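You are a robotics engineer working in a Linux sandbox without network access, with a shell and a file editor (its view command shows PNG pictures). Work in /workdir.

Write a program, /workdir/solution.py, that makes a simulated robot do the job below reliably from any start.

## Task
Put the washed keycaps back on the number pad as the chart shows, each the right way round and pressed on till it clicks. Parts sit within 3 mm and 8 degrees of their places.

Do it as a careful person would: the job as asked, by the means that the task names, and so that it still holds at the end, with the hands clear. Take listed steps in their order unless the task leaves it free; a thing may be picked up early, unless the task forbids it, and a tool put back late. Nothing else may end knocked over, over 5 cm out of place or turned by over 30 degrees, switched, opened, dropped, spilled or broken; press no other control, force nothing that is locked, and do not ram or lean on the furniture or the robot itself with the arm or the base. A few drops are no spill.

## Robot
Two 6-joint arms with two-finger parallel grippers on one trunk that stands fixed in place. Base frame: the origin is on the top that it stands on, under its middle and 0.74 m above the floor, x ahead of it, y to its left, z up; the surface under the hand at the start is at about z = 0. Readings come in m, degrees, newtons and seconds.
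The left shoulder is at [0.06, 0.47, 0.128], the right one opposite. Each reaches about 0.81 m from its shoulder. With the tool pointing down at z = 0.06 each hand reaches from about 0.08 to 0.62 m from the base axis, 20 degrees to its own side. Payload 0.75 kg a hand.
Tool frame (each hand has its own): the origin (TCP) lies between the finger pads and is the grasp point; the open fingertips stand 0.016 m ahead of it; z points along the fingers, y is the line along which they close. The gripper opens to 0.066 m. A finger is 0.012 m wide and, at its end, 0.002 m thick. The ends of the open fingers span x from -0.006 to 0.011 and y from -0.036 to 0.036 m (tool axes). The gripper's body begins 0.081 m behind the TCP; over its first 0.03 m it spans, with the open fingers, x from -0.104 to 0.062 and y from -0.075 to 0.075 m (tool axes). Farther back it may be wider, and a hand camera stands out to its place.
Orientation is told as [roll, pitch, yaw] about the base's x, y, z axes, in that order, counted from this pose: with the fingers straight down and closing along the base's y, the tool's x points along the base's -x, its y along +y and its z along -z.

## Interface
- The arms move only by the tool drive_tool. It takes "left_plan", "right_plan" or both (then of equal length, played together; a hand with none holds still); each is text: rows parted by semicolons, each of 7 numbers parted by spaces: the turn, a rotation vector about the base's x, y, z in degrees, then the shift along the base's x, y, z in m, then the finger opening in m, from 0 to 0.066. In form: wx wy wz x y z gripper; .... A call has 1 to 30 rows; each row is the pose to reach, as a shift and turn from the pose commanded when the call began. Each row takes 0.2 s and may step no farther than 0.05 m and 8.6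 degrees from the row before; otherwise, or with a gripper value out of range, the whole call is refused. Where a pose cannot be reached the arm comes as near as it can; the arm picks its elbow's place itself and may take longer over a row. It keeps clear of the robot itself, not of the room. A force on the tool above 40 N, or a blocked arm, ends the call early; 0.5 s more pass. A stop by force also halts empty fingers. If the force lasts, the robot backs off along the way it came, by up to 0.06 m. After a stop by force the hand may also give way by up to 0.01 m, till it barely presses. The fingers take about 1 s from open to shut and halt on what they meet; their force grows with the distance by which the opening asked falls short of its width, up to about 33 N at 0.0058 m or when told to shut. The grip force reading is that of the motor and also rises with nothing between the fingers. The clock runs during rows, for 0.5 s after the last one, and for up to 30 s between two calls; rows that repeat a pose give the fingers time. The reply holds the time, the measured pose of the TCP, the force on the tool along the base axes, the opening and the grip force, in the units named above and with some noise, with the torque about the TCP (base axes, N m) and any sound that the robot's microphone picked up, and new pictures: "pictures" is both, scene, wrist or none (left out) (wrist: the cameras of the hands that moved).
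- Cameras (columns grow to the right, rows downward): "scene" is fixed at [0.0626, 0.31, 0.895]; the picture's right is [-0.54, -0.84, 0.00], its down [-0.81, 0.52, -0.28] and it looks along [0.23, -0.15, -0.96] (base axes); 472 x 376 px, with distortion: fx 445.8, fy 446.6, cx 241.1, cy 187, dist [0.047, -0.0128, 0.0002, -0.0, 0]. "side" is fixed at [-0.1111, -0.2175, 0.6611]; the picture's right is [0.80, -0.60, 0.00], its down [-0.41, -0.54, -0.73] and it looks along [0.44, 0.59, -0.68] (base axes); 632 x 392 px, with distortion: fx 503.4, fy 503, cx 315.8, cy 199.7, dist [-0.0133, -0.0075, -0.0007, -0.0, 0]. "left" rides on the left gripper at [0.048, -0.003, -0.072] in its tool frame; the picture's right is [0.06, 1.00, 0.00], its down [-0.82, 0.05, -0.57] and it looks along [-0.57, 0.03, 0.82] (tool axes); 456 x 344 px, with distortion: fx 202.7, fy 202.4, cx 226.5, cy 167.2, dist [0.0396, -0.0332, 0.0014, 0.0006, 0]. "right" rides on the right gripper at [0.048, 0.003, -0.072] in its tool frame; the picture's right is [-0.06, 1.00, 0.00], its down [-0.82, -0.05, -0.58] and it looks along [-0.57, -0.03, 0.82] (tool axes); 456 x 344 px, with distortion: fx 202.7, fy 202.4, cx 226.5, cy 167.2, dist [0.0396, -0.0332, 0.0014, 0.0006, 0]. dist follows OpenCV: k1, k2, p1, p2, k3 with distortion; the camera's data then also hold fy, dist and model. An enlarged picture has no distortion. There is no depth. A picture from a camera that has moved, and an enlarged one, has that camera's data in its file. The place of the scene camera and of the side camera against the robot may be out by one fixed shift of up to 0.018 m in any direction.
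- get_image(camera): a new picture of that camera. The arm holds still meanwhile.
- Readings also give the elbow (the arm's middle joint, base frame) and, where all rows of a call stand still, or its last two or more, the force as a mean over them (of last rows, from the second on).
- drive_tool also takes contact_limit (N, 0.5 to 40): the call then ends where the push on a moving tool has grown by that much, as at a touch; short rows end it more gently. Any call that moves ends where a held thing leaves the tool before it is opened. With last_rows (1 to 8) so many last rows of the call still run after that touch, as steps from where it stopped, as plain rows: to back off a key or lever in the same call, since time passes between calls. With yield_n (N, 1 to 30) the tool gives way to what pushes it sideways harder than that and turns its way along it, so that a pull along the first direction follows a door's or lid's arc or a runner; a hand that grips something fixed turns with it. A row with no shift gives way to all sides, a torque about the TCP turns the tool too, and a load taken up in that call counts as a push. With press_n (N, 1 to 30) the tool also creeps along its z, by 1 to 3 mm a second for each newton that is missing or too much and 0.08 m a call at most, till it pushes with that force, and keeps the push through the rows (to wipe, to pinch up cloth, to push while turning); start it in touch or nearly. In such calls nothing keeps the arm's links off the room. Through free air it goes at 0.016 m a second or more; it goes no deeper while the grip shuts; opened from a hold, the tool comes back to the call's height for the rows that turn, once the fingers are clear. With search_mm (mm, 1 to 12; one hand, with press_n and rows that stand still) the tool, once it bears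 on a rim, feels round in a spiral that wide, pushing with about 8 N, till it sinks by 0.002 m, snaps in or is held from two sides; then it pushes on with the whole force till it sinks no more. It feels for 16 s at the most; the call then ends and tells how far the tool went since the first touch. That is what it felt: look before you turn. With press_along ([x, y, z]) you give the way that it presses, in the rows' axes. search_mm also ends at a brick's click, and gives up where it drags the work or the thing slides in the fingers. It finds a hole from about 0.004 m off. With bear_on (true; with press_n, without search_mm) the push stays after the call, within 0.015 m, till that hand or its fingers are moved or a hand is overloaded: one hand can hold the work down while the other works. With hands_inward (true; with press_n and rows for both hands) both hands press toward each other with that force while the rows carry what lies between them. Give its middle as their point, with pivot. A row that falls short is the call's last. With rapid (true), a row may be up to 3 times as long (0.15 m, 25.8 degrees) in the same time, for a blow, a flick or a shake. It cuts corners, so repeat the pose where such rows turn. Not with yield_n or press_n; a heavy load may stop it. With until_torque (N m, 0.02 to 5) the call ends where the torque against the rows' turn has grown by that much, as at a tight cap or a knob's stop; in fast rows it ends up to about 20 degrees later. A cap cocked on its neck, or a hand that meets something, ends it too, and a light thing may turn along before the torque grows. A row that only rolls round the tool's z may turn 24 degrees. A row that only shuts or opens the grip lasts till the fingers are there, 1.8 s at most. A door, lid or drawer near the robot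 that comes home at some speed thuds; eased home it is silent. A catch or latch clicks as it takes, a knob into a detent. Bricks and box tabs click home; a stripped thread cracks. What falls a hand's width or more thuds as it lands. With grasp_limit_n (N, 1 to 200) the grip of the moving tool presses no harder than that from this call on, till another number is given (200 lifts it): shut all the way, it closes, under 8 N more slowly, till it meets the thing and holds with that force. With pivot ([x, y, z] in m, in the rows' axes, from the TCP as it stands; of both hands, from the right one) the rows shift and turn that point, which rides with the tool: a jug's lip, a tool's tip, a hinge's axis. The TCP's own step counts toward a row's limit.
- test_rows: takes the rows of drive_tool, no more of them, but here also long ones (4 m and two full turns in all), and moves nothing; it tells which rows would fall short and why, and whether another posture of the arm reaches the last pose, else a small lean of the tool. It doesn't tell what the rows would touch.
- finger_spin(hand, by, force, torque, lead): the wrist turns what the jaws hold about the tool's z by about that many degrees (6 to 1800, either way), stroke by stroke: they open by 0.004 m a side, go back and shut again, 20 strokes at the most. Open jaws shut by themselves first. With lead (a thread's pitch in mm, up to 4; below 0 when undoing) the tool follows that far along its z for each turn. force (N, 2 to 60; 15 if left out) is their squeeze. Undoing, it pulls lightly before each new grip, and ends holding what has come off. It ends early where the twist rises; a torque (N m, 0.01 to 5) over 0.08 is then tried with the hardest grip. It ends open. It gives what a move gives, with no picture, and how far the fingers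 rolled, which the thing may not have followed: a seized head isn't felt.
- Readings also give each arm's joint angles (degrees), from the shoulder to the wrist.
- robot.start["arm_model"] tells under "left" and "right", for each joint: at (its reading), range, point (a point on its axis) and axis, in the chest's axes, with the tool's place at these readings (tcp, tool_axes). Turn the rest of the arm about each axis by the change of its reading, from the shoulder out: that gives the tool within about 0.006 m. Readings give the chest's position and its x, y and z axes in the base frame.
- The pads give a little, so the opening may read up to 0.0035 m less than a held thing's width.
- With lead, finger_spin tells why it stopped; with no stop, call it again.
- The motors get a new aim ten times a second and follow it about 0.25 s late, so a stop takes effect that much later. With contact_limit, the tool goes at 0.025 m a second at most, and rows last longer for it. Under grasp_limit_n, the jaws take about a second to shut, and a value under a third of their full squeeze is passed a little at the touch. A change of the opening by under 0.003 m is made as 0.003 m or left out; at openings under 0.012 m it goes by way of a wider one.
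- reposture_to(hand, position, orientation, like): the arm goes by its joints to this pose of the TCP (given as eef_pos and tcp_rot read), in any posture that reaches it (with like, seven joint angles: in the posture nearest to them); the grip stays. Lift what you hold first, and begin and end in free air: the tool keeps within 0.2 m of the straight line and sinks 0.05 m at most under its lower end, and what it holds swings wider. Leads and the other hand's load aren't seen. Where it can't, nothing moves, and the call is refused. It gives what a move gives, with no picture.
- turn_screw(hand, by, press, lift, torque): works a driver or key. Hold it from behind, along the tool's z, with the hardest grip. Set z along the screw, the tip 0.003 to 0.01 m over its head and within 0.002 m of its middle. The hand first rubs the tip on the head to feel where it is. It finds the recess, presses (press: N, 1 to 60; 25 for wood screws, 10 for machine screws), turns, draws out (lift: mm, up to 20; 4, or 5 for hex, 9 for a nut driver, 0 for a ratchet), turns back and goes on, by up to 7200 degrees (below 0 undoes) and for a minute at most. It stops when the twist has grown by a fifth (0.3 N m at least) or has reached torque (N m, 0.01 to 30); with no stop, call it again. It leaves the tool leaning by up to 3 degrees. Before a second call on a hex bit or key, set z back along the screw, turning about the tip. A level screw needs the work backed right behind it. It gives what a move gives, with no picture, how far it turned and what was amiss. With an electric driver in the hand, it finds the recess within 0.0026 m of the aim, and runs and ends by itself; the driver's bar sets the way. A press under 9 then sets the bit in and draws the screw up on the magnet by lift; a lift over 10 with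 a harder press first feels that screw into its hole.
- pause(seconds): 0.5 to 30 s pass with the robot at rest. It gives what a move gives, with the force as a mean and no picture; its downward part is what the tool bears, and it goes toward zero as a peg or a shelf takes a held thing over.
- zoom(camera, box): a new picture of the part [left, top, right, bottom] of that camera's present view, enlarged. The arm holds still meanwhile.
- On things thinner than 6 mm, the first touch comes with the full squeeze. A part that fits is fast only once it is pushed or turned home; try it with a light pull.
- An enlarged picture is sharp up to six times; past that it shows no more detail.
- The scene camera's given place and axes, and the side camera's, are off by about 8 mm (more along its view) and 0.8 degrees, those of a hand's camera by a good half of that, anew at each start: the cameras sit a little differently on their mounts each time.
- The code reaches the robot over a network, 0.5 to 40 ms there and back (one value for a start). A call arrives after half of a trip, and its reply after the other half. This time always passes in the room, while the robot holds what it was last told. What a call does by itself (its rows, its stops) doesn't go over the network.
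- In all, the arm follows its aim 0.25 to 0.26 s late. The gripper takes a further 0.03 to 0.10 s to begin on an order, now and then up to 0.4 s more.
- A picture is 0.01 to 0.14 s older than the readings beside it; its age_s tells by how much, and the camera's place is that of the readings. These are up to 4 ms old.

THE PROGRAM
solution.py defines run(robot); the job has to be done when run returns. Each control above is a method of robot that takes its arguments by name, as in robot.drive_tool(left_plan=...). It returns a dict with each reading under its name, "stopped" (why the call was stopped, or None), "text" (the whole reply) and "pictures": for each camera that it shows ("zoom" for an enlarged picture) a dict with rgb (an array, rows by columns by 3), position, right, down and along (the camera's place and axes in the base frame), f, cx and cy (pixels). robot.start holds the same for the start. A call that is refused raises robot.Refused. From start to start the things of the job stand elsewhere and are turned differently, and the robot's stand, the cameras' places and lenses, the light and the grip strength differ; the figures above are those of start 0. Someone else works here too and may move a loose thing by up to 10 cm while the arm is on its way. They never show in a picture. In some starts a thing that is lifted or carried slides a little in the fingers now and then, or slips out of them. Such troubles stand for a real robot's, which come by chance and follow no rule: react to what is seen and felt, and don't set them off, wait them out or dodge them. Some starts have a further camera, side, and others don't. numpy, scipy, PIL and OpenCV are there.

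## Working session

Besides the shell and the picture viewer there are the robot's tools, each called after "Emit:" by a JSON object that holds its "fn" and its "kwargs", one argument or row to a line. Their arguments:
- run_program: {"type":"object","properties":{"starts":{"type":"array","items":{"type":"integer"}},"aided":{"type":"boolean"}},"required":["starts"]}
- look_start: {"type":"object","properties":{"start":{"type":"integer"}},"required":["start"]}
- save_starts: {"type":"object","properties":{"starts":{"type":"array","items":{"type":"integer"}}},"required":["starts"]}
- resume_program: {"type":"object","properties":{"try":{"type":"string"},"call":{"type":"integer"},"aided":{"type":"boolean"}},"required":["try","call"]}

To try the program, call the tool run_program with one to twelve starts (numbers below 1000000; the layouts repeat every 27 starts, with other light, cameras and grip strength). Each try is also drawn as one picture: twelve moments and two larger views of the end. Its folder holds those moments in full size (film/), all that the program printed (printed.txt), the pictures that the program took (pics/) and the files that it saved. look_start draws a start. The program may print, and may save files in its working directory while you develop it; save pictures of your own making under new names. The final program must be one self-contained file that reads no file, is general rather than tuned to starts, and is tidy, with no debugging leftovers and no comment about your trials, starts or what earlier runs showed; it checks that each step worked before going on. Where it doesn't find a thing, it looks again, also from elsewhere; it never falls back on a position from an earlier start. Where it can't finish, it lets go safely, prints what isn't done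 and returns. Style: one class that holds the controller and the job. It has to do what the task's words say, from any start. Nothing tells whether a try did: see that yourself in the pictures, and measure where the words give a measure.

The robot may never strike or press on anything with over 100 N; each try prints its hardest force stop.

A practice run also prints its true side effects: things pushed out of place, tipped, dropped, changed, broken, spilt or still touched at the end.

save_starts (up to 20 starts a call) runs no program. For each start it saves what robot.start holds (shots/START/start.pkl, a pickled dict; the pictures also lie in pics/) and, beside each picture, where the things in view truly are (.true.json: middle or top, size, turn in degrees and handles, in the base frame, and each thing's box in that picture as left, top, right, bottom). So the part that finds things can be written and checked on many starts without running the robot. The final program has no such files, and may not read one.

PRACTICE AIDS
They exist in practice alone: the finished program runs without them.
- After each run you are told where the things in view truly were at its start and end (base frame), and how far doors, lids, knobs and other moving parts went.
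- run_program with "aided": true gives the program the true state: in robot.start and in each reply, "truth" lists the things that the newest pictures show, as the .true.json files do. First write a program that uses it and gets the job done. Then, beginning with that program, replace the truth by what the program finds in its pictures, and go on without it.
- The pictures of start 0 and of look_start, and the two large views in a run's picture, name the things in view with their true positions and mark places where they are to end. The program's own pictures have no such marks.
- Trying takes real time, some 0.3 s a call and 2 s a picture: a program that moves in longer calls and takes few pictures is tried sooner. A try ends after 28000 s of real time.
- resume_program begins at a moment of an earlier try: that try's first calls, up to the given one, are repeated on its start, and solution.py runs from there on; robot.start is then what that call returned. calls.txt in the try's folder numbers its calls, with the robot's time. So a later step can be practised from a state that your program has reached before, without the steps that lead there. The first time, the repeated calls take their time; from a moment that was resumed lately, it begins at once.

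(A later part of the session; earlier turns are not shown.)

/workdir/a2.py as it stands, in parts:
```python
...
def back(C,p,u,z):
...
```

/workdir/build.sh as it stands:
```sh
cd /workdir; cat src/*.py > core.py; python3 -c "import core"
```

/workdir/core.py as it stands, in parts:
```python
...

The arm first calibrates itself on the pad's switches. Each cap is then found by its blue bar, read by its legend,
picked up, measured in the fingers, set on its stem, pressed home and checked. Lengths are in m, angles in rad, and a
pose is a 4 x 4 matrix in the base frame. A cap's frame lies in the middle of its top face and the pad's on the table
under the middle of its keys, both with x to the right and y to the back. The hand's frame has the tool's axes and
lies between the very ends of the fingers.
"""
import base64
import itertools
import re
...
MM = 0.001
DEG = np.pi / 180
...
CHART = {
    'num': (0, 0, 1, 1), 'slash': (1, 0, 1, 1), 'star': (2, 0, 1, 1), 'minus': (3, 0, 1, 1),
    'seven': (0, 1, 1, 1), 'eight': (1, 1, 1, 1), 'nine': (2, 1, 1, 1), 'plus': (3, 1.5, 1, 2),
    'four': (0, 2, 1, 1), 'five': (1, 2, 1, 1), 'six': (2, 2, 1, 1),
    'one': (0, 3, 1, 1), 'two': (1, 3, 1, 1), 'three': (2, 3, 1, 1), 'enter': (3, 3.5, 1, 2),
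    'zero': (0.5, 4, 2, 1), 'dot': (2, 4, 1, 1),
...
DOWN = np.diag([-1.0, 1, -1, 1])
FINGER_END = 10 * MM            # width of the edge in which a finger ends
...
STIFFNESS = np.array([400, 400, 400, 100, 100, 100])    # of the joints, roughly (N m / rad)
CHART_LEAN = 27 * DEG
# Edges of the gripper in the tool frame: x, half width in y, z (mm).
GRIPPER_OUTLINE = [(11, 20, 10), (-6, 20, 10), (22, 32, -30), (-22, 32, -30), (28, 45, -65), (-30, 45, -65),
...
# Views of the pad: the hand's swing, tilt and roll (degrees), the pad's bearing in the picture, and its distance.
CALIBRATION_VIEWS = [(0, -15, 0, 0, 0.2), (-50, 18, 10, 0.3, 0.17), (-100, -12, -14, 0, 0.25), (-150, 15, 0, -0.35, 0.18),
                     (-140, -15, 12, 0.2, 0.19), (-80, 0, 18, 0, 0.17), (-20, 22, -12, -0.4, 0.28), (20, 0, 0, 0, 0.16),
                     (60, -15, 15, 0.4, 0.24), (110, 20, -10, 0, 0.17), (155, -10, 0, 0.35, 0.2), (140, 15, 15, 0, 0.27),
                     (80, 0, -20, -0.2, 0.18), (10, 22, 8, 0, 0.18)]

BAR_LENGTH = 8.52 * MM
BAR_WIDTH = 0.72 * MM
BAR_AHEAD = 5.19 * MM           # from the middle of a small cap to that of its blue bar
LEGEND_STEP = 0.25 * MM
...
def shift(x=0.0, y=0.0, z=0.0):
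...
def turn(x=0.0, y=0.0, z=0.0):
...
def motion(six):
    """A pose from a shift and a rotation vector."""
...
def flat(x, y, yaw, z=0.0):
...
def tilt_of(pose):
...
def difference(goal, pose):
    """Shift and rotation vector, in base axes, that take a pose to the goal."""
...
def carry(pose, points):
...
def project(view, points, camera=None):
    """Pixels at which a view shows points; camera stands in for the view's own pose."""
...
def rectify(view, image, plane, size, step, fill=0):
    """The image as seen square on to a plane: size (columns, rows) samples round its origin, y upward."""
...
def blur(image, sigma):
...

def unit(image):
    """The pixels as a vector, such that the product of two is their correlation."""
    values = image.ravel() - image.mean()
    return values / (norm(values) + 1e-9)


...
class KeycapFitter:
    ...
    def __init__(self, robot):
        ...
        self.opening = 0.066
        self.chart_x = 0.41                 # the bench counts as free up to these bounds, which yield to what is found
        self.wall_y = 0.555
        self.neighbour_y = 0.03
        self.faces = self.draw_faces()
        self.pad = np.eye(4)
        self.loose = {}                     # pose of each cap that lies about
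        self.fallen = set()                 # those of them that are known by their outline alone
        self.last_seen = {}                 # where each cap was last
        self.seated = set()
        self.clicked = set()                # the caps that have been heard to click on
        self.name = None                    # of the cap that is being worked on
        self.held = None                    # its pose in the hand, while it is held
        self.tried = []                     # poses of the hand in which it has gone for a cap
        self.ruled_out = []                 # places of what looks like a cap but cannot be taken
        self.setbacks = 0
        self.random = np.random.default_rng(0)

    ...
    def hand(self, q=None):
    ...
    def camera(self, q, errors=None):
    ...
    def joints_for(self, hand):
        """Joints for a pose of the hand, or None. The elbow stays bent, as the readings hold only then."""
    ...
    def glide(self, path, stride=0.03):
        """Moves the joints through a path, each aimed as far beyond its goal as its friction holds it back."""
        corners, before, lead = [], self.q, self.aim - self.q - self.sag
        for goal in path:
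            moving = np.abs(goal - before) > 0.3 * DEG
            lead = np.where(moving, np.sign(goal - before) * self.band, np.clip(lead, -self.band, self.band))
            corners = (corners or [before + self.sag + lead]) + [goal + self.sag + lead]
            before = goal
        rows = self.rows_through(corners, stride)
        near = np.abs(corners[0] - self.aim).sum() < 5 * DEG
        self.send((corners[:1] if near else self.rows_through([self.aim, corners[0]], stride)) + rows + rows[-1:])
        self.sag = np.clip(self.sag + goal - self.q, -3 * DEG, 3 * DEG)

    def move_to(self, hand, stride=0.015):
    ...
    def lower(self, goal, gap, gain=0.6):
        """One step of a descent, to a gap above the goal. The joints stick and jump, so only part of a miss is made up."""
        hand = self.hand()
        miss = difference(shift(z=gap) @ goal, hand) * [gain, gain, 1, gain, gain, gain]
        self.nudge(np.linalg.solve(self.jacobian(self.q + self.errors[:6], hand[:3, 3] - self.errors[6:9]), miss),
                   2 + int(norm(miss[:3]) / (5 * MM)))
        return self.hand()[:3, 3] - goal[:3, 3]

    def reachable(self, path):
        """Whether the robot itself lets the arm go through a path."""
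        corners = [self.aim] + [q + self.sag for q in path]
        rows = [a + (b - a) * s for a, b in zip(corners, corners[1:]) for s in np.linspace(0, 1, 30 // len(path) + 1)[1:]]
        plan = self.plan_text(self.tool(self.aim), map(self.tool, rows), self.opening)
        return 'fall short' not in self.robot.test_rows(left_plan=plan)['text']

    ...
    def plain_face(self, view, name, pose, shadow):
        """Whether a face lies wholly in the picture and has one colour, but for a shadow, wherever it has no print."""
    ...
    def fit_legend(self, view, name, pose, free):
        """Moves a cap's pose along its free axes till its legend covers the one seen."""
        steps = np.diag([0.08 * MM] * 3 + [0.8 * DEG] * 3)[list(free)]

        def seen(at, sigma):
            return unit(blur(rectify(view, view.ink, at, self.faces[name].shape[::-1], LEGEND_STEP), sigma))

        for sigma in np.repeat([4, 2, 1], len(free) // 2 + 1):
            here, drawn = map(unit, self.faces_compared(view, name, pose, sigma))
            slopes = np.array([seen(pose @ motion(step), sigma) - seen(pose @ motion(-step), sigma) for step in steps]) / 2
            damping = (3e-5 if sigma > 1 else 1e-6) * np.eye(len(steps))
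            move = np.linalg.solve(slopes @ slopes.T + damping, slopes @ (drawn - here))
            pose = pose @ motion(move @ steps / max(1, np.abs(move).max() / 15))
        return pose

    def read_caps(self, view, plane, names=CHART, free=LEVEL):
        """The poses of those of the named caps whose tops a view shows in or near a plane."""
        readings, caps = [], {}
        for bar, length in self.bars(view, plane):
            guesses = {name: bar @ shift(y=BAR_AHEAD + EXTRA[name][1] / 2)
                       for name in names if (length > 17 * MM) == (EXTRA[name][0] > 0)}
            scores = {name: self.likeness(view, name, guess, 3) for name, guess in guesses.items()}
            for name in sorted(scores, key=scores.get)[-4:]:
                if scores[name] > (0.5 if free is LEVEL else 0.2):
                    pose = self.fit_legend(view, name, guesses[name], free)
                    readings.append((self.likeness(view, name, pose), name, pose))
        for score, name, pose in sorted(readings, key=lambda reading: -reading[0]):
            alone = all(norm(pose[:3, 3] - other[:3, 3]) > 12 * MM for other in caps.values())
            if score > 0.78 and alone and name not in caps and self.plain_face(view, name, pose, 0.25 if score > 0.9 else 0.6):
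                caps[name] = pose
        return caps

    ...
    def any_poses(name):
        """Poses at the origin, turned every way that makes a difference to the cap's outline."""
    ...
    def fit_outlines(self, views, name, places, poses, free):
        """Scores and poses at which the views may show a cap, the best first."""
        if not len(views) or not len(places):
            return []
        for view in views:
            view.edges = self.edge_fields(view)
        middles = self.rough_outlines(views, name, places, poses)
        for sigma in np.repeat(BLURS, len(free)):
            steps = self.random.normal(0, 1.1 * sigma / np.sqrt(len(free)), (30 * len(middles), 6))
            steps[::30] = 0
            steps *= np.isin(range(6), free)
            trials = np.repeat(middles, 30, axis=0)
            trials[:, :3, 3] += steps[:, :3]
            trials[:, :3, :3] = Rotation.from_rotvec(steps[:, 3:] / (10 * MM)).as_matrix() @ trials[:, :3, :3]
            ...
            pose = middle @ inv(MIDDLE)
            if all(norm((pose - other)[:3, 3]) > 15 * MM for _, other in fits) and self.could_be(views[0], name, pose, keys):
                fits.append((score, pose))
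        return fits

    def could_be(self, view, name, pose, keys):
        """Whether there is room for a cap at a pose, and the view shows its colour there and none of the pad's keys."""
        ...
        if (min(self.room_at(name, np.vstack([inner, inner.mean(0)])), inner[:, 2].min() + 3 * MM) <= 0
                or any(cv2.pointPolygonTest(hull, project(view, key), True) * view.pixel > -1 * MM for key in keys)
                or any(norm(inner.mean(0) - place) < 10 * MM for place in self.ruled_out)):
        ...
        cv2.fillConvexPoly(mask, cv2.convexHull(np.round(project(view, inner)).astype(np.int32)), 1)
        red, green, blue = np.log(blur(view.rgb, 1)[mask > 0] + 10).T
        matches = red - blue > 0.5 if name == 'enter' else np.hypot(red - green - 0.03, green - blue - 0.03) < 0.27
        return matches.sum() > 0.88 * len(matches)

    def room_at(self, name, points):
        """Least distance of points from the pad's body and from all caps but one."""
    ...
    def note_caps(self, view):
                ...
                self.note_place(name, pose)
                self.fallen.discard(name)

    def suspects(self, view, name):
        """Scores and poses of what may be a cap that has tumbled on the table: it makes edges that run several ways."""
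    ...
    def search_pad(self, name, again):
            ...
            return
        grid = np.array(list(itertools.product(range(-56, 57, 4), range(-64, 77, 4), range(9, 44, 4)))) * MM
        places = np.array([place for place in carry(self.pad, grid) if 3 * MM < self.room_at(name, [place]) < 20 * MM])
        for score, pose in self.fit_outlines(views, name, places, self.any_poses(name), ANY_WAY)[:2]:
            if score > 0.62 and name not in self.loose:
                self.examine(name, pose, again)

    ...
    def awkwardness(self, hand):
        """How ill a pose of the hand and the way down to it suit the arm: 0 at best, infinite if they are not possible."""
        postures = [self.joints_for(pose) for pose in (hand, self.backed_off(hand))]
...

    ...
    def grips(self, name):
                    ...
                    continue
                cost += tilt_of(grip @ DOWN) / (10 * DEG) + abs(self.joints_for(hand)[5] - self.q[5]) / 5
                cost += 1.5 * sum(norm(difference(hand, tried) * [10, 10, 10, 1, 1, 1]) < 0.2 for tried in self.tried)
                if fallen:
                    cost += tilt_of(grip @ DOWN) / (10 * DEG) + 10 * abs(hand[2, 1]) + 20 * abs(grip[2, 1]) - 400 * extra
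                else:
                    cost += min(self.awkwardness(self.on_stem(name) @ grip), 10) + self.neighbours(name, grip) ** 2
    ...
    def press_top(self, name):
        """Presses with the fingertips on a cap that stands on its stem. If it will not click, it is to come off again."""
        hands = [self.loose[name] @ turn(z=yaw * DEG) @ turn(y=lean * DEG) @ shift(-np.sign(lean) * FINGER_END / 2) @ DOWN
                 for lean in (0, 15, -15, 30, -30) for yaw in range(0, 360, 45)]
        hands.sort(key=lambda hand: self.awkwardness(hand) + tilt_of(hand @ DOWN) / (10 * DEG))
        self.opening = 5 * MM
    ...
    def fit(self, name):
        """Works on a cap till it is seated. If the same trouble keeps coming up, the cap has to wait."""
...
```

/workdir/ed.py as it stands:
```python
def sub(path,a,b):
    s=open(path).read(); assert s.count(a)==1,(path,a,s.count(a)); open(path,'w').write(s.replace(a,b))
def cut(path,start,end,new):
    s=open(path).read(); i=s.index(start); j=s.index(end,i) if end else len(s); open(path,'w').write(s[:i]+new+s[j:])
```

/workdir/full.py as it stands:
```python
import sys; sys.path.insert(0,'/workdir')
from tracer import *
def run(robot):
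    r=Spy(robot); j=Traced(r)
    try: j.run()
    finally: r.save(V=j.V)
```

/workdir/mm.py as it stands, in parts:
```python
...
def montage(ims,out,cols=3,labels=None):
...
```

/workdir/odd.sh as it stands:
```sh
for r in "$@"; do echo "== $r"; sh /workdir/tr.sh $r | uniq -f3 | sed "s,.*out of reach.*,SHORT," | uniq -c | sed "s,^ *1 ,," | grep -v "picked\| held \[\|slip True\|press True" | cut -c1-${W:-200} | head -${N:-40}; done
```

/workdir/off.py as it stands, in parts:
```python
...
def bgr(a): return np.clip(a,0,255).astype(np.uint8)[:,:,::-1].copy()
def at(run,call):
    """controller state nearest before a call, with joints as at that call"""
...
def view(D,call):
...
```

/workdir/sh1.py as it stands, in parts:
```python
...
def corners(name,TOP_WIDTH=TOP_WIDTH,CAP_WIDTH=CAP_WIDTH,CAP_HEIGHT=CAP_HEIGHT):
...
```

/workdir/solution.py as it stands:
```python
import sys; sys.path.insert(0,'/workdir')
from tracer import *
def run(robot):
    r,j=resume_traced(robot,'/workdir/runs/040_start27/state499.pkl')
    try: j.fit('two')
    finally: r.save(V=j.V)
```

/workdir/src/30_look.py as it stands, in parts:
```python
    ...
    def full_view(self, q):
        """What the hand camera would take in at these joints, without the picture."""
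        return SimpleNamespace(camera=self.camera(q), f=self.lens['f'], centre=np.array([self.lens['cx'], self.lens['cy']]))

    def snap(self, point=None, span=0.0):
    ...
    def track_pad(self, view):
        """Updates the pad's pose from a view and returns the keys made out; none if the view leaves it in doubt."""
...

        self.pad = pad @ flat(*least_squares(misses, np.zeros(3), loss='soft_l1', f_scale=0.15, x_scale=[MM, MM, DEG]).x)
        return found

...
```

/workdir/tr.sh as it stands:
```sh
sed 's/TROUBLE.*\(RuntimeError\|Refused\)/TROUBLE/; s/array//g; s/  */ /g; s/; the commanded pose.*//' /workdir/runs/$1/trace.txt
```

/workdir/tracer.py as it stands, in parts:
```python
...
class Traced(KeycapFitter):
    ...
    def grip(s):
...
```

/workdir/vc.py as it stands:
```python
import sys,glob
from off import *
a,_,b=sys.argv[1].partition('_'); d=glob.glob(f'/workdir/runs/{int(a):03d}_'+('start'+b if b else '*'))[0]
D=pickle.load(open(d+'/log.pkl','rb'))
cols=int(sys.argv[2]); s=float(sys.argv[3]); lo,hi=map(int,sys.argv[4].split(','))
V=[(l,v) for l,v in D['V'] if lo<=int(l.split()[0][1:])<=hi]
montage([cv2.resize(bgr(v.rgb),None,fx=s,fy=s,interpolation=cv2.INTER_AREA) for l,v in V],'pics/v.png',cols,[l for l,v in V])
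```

```bash
cd /workdir && cat > e3.py <<'E'
from off import *
ims=[]
def test(run,call,name,n):
    j,D=at(run,call); j.loose.pop(name,None); j.ruled_out=[]
    calls=[int(l.split()[0][1:]) for l,v in D['V']]; calls=[c for c in calls if c<=call][-n:]
    views=[view(D,c) for c in calls]; keys=j.track_pad(views[0]); t=time.time()
    grid = np.array(list(itertools.product(range(-56, 57, 4), range(-64, 77, 4), range(9, 44, 4)))) * MM
    places = np.array([place for place in carry(j.pad, grid) if 3 * MM < j.room_at(name, [place]) < 20 * MM])
    j.track_pad=lambda v:{}
    f=j.fit_outlines(views, name, places, j.any_poses(name), ANY_WAY)
    v=views[0]; im=cv2.resize(bgr(v.rgb),None,fx=2,fy=2)
    c,p=f[0]; hull=cv2.convexHull(project(v, carry(p, CORNERS[name])).astype(np.float32))
    print(run,call,'%.2f'%c,((p@MIDDLE)[:3,3]/MM).round(),sorted([(round(cv2.pointPolygonTest(hull, project(v, k), True) * v.pixel/MM,1),n) for n,k in keys.items()])[-3:])
    cv2.polylines(im,[(hull*2).astype(np.int32)],True,(0,255,0))
    for k in keys.values(): cv2.circle(im,(project(v,k)*2).astype(int),3,(255,255,0),-1)
    ims.append(im[100:590,200:700])
for a in sys.argv[1:]:
    r,c,name,n=a.split(','); test(r,int(c),name,int(n))
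montage(ims,'pics/v.png',3,None)
E
python3 e3.py 35,78,five,4 35,172,plus,4 35,257,six,4 2>&1 | tail -5 | sed 's/np.float64//g'
```

```text
35 78 0.51 [239. 250.  30.] [((-17.1), 'dot'), ((-5.1), 'five'), ((-1.5), 'six')]
35 172 0.79 [247. 257.  40.] [((-4.4), 'six'), ((-4.4), 'three'), ((-3.7), 'nine')]
35 257 0.79 [248. 258.  41.] [((-10.5), 'three'), ((-8.9), 'two'), ((-6.5), 'six')]
```

View /workdir/pics/v.png

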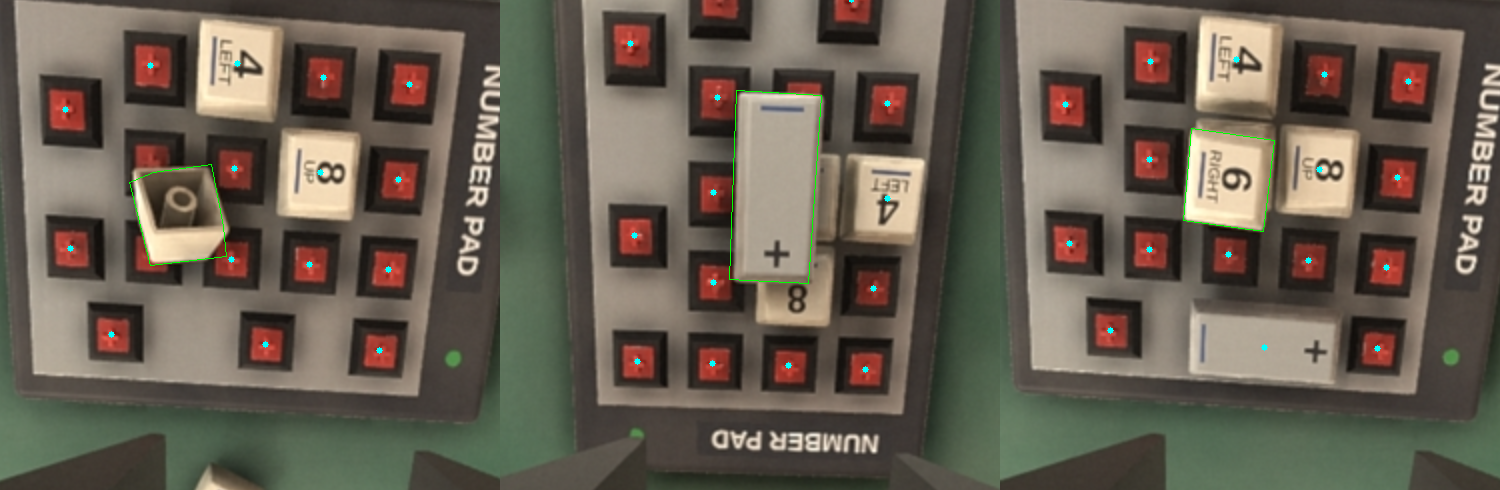

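```bash
cd /workdir && cat > e4.py <<'E'
from off import *
j,D=at('35',78); name='five'; j.loose.pop(name,None); j.ruled_out=[]
calls=[int(l.split()[0][1:]) for l,v in D['V']]; calls=[c for c in calls if c<=78][-4:]
views=[view(D,c) for c in calls]; j.track_pad(views[0]); j.track_pad=lambda v:{}
rng=np.random.default_rng(1)
cb=j.could_be
for k in range(5):
    grid = np.array(list(itertools.product(range(-56, 57, 4), range(-64, 77, 4), range(9, 44, 4)))) * MM+rng.uniform(-2,2,3)*MM*(k>0)
    places = np.array([place for place in carry(j.pad, grid) if 3 * MM < j.room_at(name, [place]) < 20 * MM])
    j.could_be=lambda *a:True
    f=j.fit_outlines(views, name, places, j.any_poses(name), ANY_WAY)
    c,p=f[0]; print('%.2f %s t%.0f'%(c,((p@MIDDLE)[:3,3]/MM).round().astype(int),tilt_of(p)/DEG),[bool(cb(v,name,p,[])) for v in views])
for v in views:
    inner = carry(p @ MIDDLE, 0.75 * carry(inv(MIDDLE), CORNERS[name])); mask = np.zeros(v.rgb.shape[:2], np.uint8)
    cv2.fillConvexPoly(mask, cv2.convexHull(np.round(project(v, inner)).astype(np.int32)), 1)
    red, green, blue = np.log(blur(v.rgb, 1)[mask > 0] + 10).T
    h=np.hypot(red - green - 0.03, green - blue - 0.03); print((h<.27).mean(),np.percentile(h,[50,88,95]),np.median(red-green),np.median(green-blue),j.room_at(name,inner))
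E
python3 e4.py
```

```text
0.67 [288 219  13] t173 [False, False, False, False]
0.82 [237 248  27] t133 [True, True, True, False]
0.83 [237 248  27] t133 [True, True, True, False]
0.83 [237 248  27] t133 [True, True, True, False]
0.82 [237 248  26] t132 [True, True, True, False]
0.9051878354203936 [0.21 0.26 0.28] 0.14219809 0.20352983 0.002288852626840643
0.9865424430641822 [0.17 0.22 0.25] 0.107554674 0.1810515 0.002288852626840643
0.9861995753715499 [0.18 0.23 0.25] 0.11363411 0.18666625 0.002288852626840643
0.8722772277227723 [0.24 0.27 0.29] 0.15127206 0.23025441 0.002288852626840643
```

```bash
cd /workdir && cat > e5.py <<'E'
from off import *
import re,glob
def chroma(px):
    r,g,b=np.log(px+10).T; return (r-g)+1j*(g-b)
for f in sorted(glob.glob('/workdir/runs/0[3-9]*/trace.txt')):
    true=None; done=set(); d=f.split('/')[-2]; run=d[1:3]+'_'+d[9:]
    if run in('40_27',): continue
    for l in open(f):
        m=re.search(r'SEARCH from \[(.*?)\](?: TRUE \[(.*?)\] (\S+) (\S+))?',l)
        if m: true=m[2] and np.array(m[2].split(),float)
        m=re.search(r'#(\d+) \S+ (\w+) OUTLINE examine (\d) (\S+) \[(.*?)\] t(\d+)',l)
        if m and true is not None and np.linalg.norm((np.array(m[5].split(),float)-true)[:2])<12 and (m[2],m[6]) not in done:
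            call,name,n=int(m[1]),m[2],int(m[3]); done.add((name,m[6]))
            try: j,D=at(run,call)
            except Exception as e: print(run,e); continue
            j.loose.pop(name,None); j.ruled_out=[]; j.track_pad=lambda v:{}; j.could_be=lambda *a:True; j.random=np.random.default_rng(0)
            calls=[int(l.split()[0][1:]) for l,v in D['V']]
            views=[view(D,c) for c in [c for c in calls if c<=call][-n:]]
            mid=np.array(m[5].split(),float)*MM
            c,p=j.fit_outlines(views,name,mid+np.array(list(itertools.product(range(-3,4,3),repeat=3)))*MM,j.any_poses(name),ANY_WAY)[0]
            grey=lambda k:k in('num','slash','star','minus','plus')
            tops=[]
            for lab,_ in D['V']:
                if len(tops)<4 and lab.split()[-1] in('sweep','look_at'):
                    v=view(D,int(lab.split()[0][1:]))
                    for k,pose in j.read_caps(v,shift(z=CAP_HEIGHT)).items():
                        if k!='enter' and grey(k)==grey(name): tops.append(chroma(np.median(rectify(v,v.rgb,pose,(40,40),LEGEND_STEP).reshape(-1,3),axis=0)))
            out=[]
            for v in views:
                inner = carry(p @ MIDDLE, 0.75 * carry(inv(MIDDLE), CORNERS[name])); mask = np.zeros(v.rgb.shape[:2], np.uint8)
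                cv2.fillConvexPoly(mask, cv2.convexHull(np.round(project(v, inner)).astype(np.int32)), 1)
                ch=chroma(blur(v.rgb,1)[mask>0]); out.append('%.2f/%.2f'%(np.percentile(abs(ch-.03-.03j),88),np.percentile(abs(ch-tops[0]),88) if tops else 9))
            print(run,name,'t'+m[6],'%.2f'%c,np.round(tops,2),*out)
E
python3 e5.py
```

```text
35_7 five t132 0.71 [0.1 +0.17j 0.07+0.14j 0.1 +0.16j 0.09+0.16j 0.06+0.15j] 0.25/0.10 0.24/0.10 0.22/0.06 0.25/0.10
35_7 plus t2 0.69 [0.06+0.1j 0.06+0.1j 0.06+0.1j] 0.07/0.01 0.10/0.03 0.09/0.03 0.11/0.05
35_7 six t3 0.67 [0.1 +0.17j 0.07+0.14j 0.1 +0.16j 0.09+0.16j 0.06+0.15j] 0.16/0.04 0.17/0.04 0.18/0.04 0.25/0.10
37_10 seven t178 0.73 [0.1 +0.18j 0.05+0.16j 0.08+0.16j 0.11+0.18j 0.1 +0.18j] 0.23/0.07 0.22/0.06 0.22/0.06 0.25/0.09 0.26/0.09
37_10 seven t101 0.72 [0.1 +0.18j 0.05+0.16j 0.08+0.16j 0.11+0.18j 0.1 +0.18j] 0.13/0.05 0.13/0.05 0.24/0.09 0.26/0.10
39_5 eight t1 0.74 [0.07+0.16j 0.07+0.16j 0.09+0.2j  0.09+0.21j] 0.17/0.05 0.18/0.05 0.20/0.07 0.24/0.11 0.18/0.06
43_27 two t180 0.84 [0.06+0.08j 0.07+0.09j 0.06+0.08j 0.06+0.08j] 0.16/0.10 0.14/0.08 0.16/0.10 0.16/0.10 0.15/0.09
43_27 two t99 0.67 [0.06+0.08j 0.07+0.09j 0.06+0.08j 0.06+0.08j] 0.12/0.06 0.11/0.05 0.12/0.06 0.14/0.08
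```

```bash
cd /workdir && python3 - <<'E'
from ed import *
f='src/45_find.py'
sub(f,'''        red, green, blue = np.log(blur(view.rgb, 1)[mask > 0] + 10).T
        matches = red - blue > 0.5 if name == 'enter' else np.hypot(red - green - 0.03, green - blue - 0.03) < 0.27
''','''        matches = np.abs(tint(blur(view.rgb, 1)[mask > 0]) - self.tints[name]) < 0.15 + 0.3 * abs(self.tints[name])
''')
sub(f,'''cv2.pointPolygonTest(hull, project(view, key), True) * view.pixel > -1 * MM''','''cv2.pointPolygonTest(hull, project(view, key), False) > 0''')
sub(f,'''                self.fallen.discard(name)
''','''                self.fallen.discard(name)
                self.tints[name] = tint(np.median(rectify(view, view.rgb, pose, (40, 40), LEGEND_STEP), axis=(0, 1)))
''')
sub(f,'''        places = np.array([place for place in carry(self.pad, grid) if 3 * MM < self.room_at(name, [place]) < 20 * MM])
''','''        grid = carry(self.pad, grid + again * 2 * MM)
        places = np.array([place for place in grid if 2 * MM < self.room_at(name, [place]) < 20 * MM])
''')
sub(f,"if score > 0.62 and name not in self.loose:","if score > 0.48 and name not in self.loose:")
sub('src/10_geom.py','''def unit(image):''','''def tint(colours):
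    """Hue and strength of colours as complex numbers, whatever their brightness."""
    return np.log(colours + 10) @ [1, -1 + 1j, -1j]


def unit(image):''')
for g in ('src/10_geom.py','src/20_arm.py'):
    if 'where each cap was last' in open(g).read():
        sub(g,'''        self.seated = set()
''','''        self.tints = dict.fromkeys(CHART, 0)    # of the caps, as the camera has shown them
        self.seated = set()
''')
E
sh build.sh; cat >> wrap.py <<'E'
_resume=resume
def resume(robot,path):
    r,j=_resume(robot,path); j.__dict__.setdefault('tints',dict.fromkeys(CHART,.06+.08j)); return r,j
E
grep -n "tints" core.py | cut -c1-80
```

```text
236:        self.tints = dict.fromkeys(CHART, 0)    # of the caps, as the camera
875:        matches = np.abs(tint(blur(view.rgb, 1)[mask > 0]) - self.tints[name
917:                self.tints[name] = tint(np.median(rectify(view, view.rgb, po
```

Emit:
{"fn": "resume_program", "kwargs": {
  "try": "040_start27",
  "call": 499,
  "aided": true
}}

```text
start 27: the program ran to its end; ended at 795 s after 155 calls; force stops 0; side effects: none; picture: runs/044_start27/film.png
truly, at the start (base frame, m): number pad middle [0.255, 0.25, 0.011], turned -90.0 degrees; num keycap middle [0.054, 0.346, 0.006], turned -109.0 degrees; slash keycap middle [0.283, 0.365, 0.006], turned -130.0 degrees; star keycap middle [0.295, 0.056, 0.006], turned -88.0 degrees; minus keycap middle [0.27, 0.099, 0.006], turned -78.0 degrees; seven keycap middle [0.085, 0.151, 0.006], turned 110.0 degrees; eight keycap middle [0.339, 0.341, 0.006], turned 26.0 degrees; nine keycap middle [0.164, 0.329, 0.006], turned 144.0 degrees; plus keycap middle [0.432, 0.26, 0.006], turned -125.0 degrees; four keycap middle [0.206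, 0.446, 0.006], turned 122.0 degrees; five keycap middle [0.348, 0.122, 0.006], turned -157.0 degrees; six keycap middle [0.308, 0.14, 0.006], turned -107.0 degrees; one keycap middle [0.409, 0.322, 0.006], turned -74.0 degrees; two keycap middle [0.18, 0.04, 0.006], turned 77.0 degrees; three keycap middle [0.189, 0.131, 0.006], turned 36.0 degrees; enter keycap middle [0.291, 0.444, 0.006], turned 100.0 degrees
truly, at the end (base frame, m): number pad middle [0.252, 0.26, 0.011], turned -90.0 degrees; num keycap middle [0.284, 0.288, 0.029], turned -90.0 degrees; seven keycap middle [0.265, 0.288, 0.029], turned -89.0 degrees; eight keycap middle [0.265, 0.269, 0.029], turned -89.0 degrees; nine keycap middle [0.266, 0.25, 0.029], turned -90.0 degrees; plus keycap middle [0.256, 0.231, 0.029], turned -89.0 degrees; four keycap middle [0.246, 0.288, 0.029], turned -90.0 degrees; five keycap middle [0.246, 0.269, 0.029], turned -89.0 degrees; six keycap middle [0.247, 0.25, 0.029], turned -89.0 degrees; one keycap middle [0.227, 0.288, 0.029], turned -89.0 degrees; two keycap middle [0.227, 0.269, 0.029], turned -89.0 degrees; three keycap middle [0.189, 0.131, 0.006], turned 36.0 degrees; enter keycap middle [0.291, 0.444, 0.006], turned 100.0 degrees; zero keycap middle [0.36, 0.069, 0.006], turned -148.0 degrees; dot keycap middle [0.22, 0.089, 0.006], turned 13.0 degrees; processor middle [0.347, -0.486, 0.019], turned 0.0 degrees
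Cap "two" needs another try: row 1 steps farther than a row can; nothing moved
{'drive_tool': [77, 165.32908034324646], 'test_rows': [45, 17.394575357437134], 'zoom': [32, 23.616455554962158]}
```

```bash
cd /workdir && N=30 W=150 sh odd.sh 044_start27
```

```text
== 044_start27
#1 597s two SEARCH from [193. 84. 62.] TRUE [148 97 8] -148 100
#4 601s two OUTLINE suspects 1 0.89 [147 97 8] t100 0.49 [196 -13 6] t180
#19 621s two OUTLINE examine 5 0.57 [147 97 7] t100
#22 626s two OUTLINE suspects 1 0.82 [147 97 8] t100 0.57 [143 95 8] t100
#34 642s two OUTLINE examine 4 0.57 [146 97 7] t102
#45 652s two OUTLINE suspects 1 0.82 [146 97 8] t100 0.49 [121 162 6] t180
SHORT
#66 658s two TROUBLE row 1 steps farther than a row can; nothing moved TRUE [148 97 8] -148 100
#66 658s two SEARCH from [193. 84. 62.] TRUE [148 97 8] -148 100
#71 670s two OUTLINE suspects 1 0.86 [147 97 8] t100
#92 711s two OUTLINE examine 5 0.79 [146 97 7] t101
#92 711s two FOUND True [151. 100. 6.] True TRUE [148 97 8] -148 100
#96 718s two OUTLINE check_place 1 0.75 [146 97 7] t101
#98 720s two OUTLINE check_place 1 0.62 [146 97 7] t101
#117 751s two PUT [286. 142. 0.] tilt 31 0.0:(-0.6 1.1 0.5)-0N 0.0:(2.9 0.3 5.5)1N 0.0:(1.1 -0.5 2.8)2N 0.0:(-1.0 -0.1 -0.3)2N 0.0:(-0.5 0.9 -0.7)1N |
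#117 751s two SEARCH from [286. 142. 0.] TRUE [292 144 6] -155 0
#120 754s two FOUND True [292. 144. 12.] False TRUE [292 144 6] -155 0
```

```bash
cd /workdir && python3 vc.py 44 5 0.6 5,35; sh tr.sh 044_start27 | sed -n 7,9p | cut -c1-330; sh tr.sh 044_start27 | grep -c "out of reach"; python3 ls_.py 44 two 44 66 | cut -c1-150 | head -12
```

```text
 #66 658.2 None {'left hand out of reach, approached as far as the arm can': 'row 4 (row 4: joint 6 at its end (1 is at the shoulder); short by 0.004 m and 5.0 degrees)'}
#66 658s two TROUBLE row 1 steps farther than a row can; nothing moved TRUE [148 97 8] -148 100
#66 658s two SEARCH from [193. 84. 62.] TRUE [148 97 8] -148 100
1
44 15 651.5 [183.3 195.2 262.8] tilt 11 [  73   -6   89  -10  104 -102] [ 1 -3  2] 0.0147 [[0.148, 0.097, 0.008], -148.0, 100]  
47 17 656.0 [122.6 136.7 106. ] tilt 7 [  84   -1  113   -9   68 -153] [ 0 -1  1] 0.0147 [[0.148, 0.097, 0.008], -148.0, 100]  
49 left hand would fall short: row 15, 16, 17, 18, 19, 20, 21, 22, 23, 24, 25, 26, 27, 28, 29, 30 (row 15: joint 6 at its end (1 is at the shoulder); 
50 left hand would fall short: row 8, 9, 10, 11, 12, 13, 14, 15, 16, 17, 18, 19, 20, 21, 22, 23, 24, 25, 26, 27, 28, 29, 30 (row 8: joint 6 at its end
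51 left hand would fall short: row 6, 7, 8, 9, 10, 11, 12, 13, 14, 15, 16, 17, 18, 19, 20, 21, 22, 23, 24, 25, 26, 27, 28, 29, 30 (row 6: joint 6 at i
52 left hand would fall short: row 6, 7, 8, 9, 10, 11, 12, 13, 14, 15, 16, 17, 18, 19, 20, 21, 22, 23, 24, 25, 26, 27, 28, 29, 30 (row 6: joint 6 at i
53 left hand would fall short: row 23, 24, 25, 26, 27, 28, 29, 30 (row 23: joint 6 at its end (1 is at the shoulder); short by 0.004 m and 2.0 degrees
54 left hand would fall short: row 9, 10, 11, 12, 13, 14, 15, 16, 17, 18, 19, 20, 21, 22, 23, 24, 25, 26, 27, 28, 29, 30 (row 9: joint 6 at its end (1
55 left hand would fall short: row 6, 7, 8, 9, 10, 11, 12, 13, 14, 15, 16, 17, 18, 19, 20, 21, 22, 23, 24, 25, 26, 27, 28, 29, 30 (row 6: joint 6 at i
56 left hand would fall short: row 6, 7, 8, 9, 10, 11, 12, 13, 14, 15, 16, 17, 18, 19, 20, 21, 22, 23, 24, 25, 26, 27, 28, 29, 30 (row 6: joint 6 at i
57 left hand would fall short: row 15, 16, 17, 18, 19, 20, 21, 22, 23, 24, 25, 26, 27, 28, 29, 30 (row 15: joint 6 at its end (1 is at the shoulder); 
58 left hand would fall short: row 8, 9, 10, 11, 12, 13, 14, 15, 16, 17, 18, 19, 20, 21, 22, 23, 24, 25, 26, 27, 28, 29, 30 (row 8: joint 6 at its end
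```

View /workdir/pics/v.png

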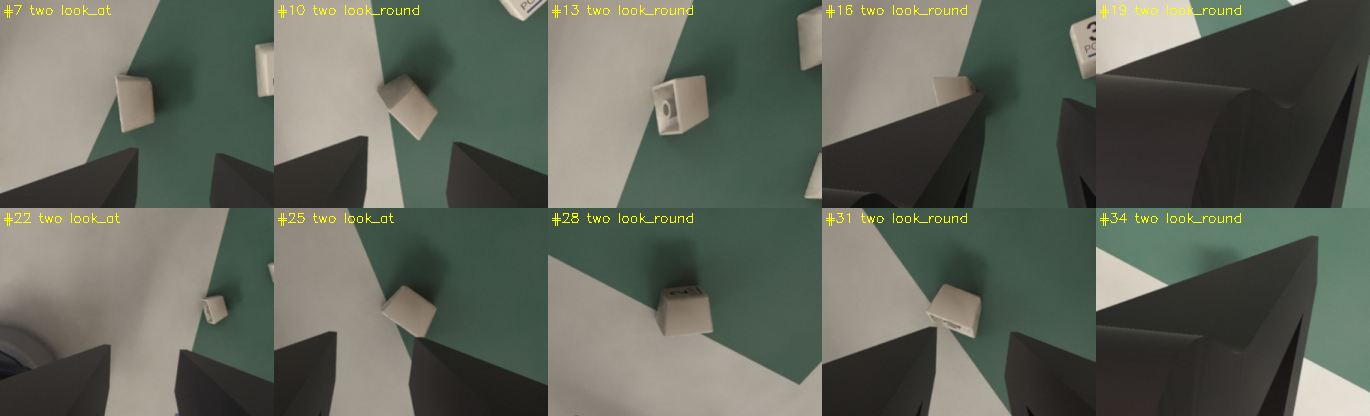

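```bash
cd /workdir && python3 - <<'E'
from ed import *
sub('src/20_arm.py','''        self.sag = np.clip(self.sag + goal - self.q, -3 * DEG, 3 * DEG)
''','''        lag = self.sag + goal - self.q
        self.sag = np.clip(lag, -MOST_SAG, MOST_SAG)
        self.aim = self.aim - (lag - self.sag)
''')
sub('src/00_head.py','''CHART_LEAN = 27 * DEG
''','''MOST_SAG = 3 * DEG              # a joint that lags by more was not aimed where it was thought to be
CHART_LEAN = 27 * DEG
''') if 'CHART_LEAN' in open('src/00_head.py').read() else sub('src/01_const.py','''CHART_LEAN = 27 * DEG
''','''MOST_SAG = 3 * DEG              # a joint that lags by more was not aimed where it was thought to be
CHART_LEAN = 27 * DEG
''')
E
sh build.sh; awk 'length>120 {print FILENAME":"FNR": "length}' src/*.py | tr '\n' ' '; python3 -m pyflakes core.py 2>&1 | head; python3 -m pycodestyle --max-line-length=125 core.py 2>&1 | head -5
```

```text
src/01_const.py:15: 122 src/01_const.py:17: 121 src/20_arm.py:165: 123 src/20_arm.py:175: 122 src/30_look.py:6: 124 src/30_look.py:126: 121 src/40_caps.py:75: 123 src/40_caps.py:94: 127 src/45_find.py:80: 125 src/50_job.py:37: 123 src/50_job.py:66: 121 src/50_job.py:315: 122 src/50_job.py:316: 122 
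python3.13: No module named pyflakes
python3.13: No module named pycodestyle
```

```bash
cd /workdir && cp -r src src_v2 && python3 - <<'E'
import glob
def rep(a,b):
    hits=[f for f in glob.glob('src/*.py') if a in open(f).read()]
    assert len(hits)==1,(a,hits)
    s=open(hits[0]).read(); assert s.count(a)==1; open(hits[0],'w').write(s.replace(a,b))
rep('''The arm first calibrates itself on the pad's switches. Each cap is then found by its blue bar, read by its legend,
picked up, measured in the fingers, set on its stem, pressed home and checked. Lengths are in m, angles in rad, and a
pose is a 4 x 4 matrix in the base frame. A cap's frame lies in the middle of its top face and the pad's on the table
under the middle of its keys, both with x to the right and y to the back. The hand's frame has the tool's axes and
lies between the very ends of the fingers.
''','''The arm first calibrates itself on the pad's switches. Each cap is then found by its blue bar, read by its legend,
picked up, measured in the fingers, set on its stem, pressed till it clicks, and seen to stay there. A cap that has
tumbled is found by its outline and stood up again first.

Lengths are in m, angles in rad, and a pose is a 4 x 4 matrix in the base frame. A cap's frame lies in the middle of
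its top face and the pad's on the table under the middle of its keys, both with x to the right and y to the back. The
hand's frame has the tool's axes and lies between the very ends of the fingers.
''')
rep('''CALIBRATION_VIEWS = [(0, -15, 0, 0, 0.2), (-50, 18, 10, 0.3, 0.17), (-100, -12, -14, 0, 0.25), (-150, 15, 0, -0.35, 0.18),
                     (-140, -15, 12, 0.2, 0.19), (-80, 0, 18, 0, 0.17), (-20, 22, -12, -0.4, 0.28), (20, 0, 0, 0, 0.16),
                     (60, -15, 15, 0.4, 0.24), (110, 20, -10, 0, 0.17), (155, -10, 0, 0.35, 0.2), (140, 15, 15, 0, 0.27),
                     (80, 0, -20, -0.2, 0.18), (10, 22, 8, 0, 0.18)]
''','''CALIBRATION_VIEWS = [
    (0, -15, 0, 0, 0.2), (-50, 18, 10, 0.3, 0.17), (-100, -12, -14, 0, 0.25), (-150, 15, 0, -0.35, 0.18),
    (-140, -15, 12, 0.2, 0.19), (-80, 0, 18, 0, 0.17), (-20, 22, -12, -0.4, 0.28), (20, 0, 0, 0, 0.16),
    (60, -15, 15, 0.4, 0.24), (110, 20, -10, 0, 0.17), (155, -10, 0, 0.35, 0.2), (140, 15, 15, 0, 0.27),
    (80, 0, -20, -0.2, 0.18), (10, 22, 8, 0, 0.18),
]
''')
rep('''"""One step of a descent, to a gap above the goal. The joints stick and jump, so only part of a miss is made up."""''',
    '''"""One step down, to a gap above the goal. The joints stick and jump, so only part of a miss is made up."""''')
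rep('''        corners = [self.aim] + [q + self.sag for q in path]
        rows = [a + (b - a) * s for a, b in zip(corners, corners[1:]) for s in np.linspace(0, 1, 30 // len(path) + 1)[1:]]
''','''        corners, shares = [self.aim] + [q + self.sag for q in path], np.linspace(0, 1, 30 // len(path) + 1)[1:]
        rows = [a + (b - a) * share for a, b in zip(corners, corners[1:]) for share in shares]
''')
rep('''        return SimpleNamespace(camera=self.camera(q), f=self.lens['f'], centre=np.array([self.lens['cx'], self.lens['cy']]))
''','''        centre = np.array([self.lens['cx'], self.lens['cy']])
        return SimpleNamespace(camera=self.camera(q), f=self.lens['f'], centre=centre)
''')
rep('''        self.pad = pad @ flat(*least_squares(misses, np.zeros(3), loss='soft_l1', f_scale=0.15, x_scale=[MM, MM, DEG]).x)
''','''        fit = least_squares(misses, np.zeros(3), loss='soft_l1', f_scale=0.15, x_scale=[MM, MM, DEG])
        self.pad = pad @ flat(*fit.x)
''')
rep('''            slopes = np.array([seen(pose @ motion(step), sigma) - seen(pose @ motion(-step), sigma) for step in steps]) / 2
''','''            slopes = np.array([seen(pose @ motion(step), sigma) - seen(pose @ motion(-step), sigma)
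                               for step in steps]) / 2
''')
rep('''            alone = all(norm(pose[:3, 3] - other[:3, 3]) > 12 * MM for other in caps.values())
            if score > 0.78 and alone and name not in caps and self.plain_face(view, name, pose, 0.25 if score > 0.9 else 0.6):
''','''            new = name not in caps and all(norm(pose[:3, 3] - other[:3, 3]) > 12 * MM for other in caps.values())
            if score > 0.78 and new and self.plain_face(view, name, pose, 0.25 if score > 0.9 else 0.6):
''')
rep('''            if all(norm((pose - other)[:3, 3]) > 15 * MM for _, other in fits) and self.could_be(views[0], name, pose, keys):
''','''            new = all(norm((pose - other)[:3, 3]) > 15 * MM for _, other in fits)
            if new and self.could_be(views[0], name, pose, keys):
''')
rep('''"""How ill a pose of the hand and the way down to it suit the arm: 0 at best, infinite if they are not possible."""''',
    '''"""How ill a pose of the hand and the way down to it suit the arm: 0 at best, infinite if impossible."""''')
rep('''                cost += 1.5 * sum(norm(difference(hand, tried) * [10, 10, 10, 1, 1, 1]) < 0.2 for tried in self.tried)
                if fallen:
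                    cost += tilt_of(grip @ DOWN) / (10 * DEG) + 10 * abs(hand[2, 1]) + 20 * abs(grip[2, 1]) - 400 * extra
''','''                cost += 1.5 * sum(norm(difference(hand, tried) * [10, 10, 10, 1, 1, 1]) < 0.2 for tried in self.tried)
                if fallen:
                    cost += slant + 10 * abs(hand[2, 1]) + 20 * abs(grip[2, 1]) - 400 * extra
''')
rep('''                cost += tilt_of(grip @ DOWN) / (10 * DEG) + abs(self.joints_for(hand)[5] - self.q[5]) / 5
''','''                slant = tilt_of(grip @ DOWN) / (10 * DEG)
                cost += slant + abs(self.joints_for(hand)[5] - self.q[5]) / 5
''')
rep('''        """Presses with the fingertips on a cap that stands on its stem. If it will not click, it is to come off again."""
        hands = [self.loose[name] @ turn(z=yaw * DEG) @ turn(y=lean * DEG) @ shift(-np.sign(lean) * FINGER_END / 2) @ DOWN
                 for lean in (0, 15, -15, 30, -30) for yaw in range(0, 360, 45)]
''','''        """Presses with the fingertips on a cap that stands on its stem. If it will not click, it has to come off."""
        hands = [self.loose[name] @ turn(z=yaw) @ turn(y=lean) @ shift(-np.sign(lean) * FINGER_END / 2) @ DOWN
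                 for lean in np.array([0, 15, -15, 30, -30]) * DEG for yaw in np.arange(0, 360, 45) * DEG]
''')
E
sh build.sh; awk 'length>120 {print FILENAME":"FNR": "length}' src/*.py; cp full.py solution.py
```

```text
(no output)
```

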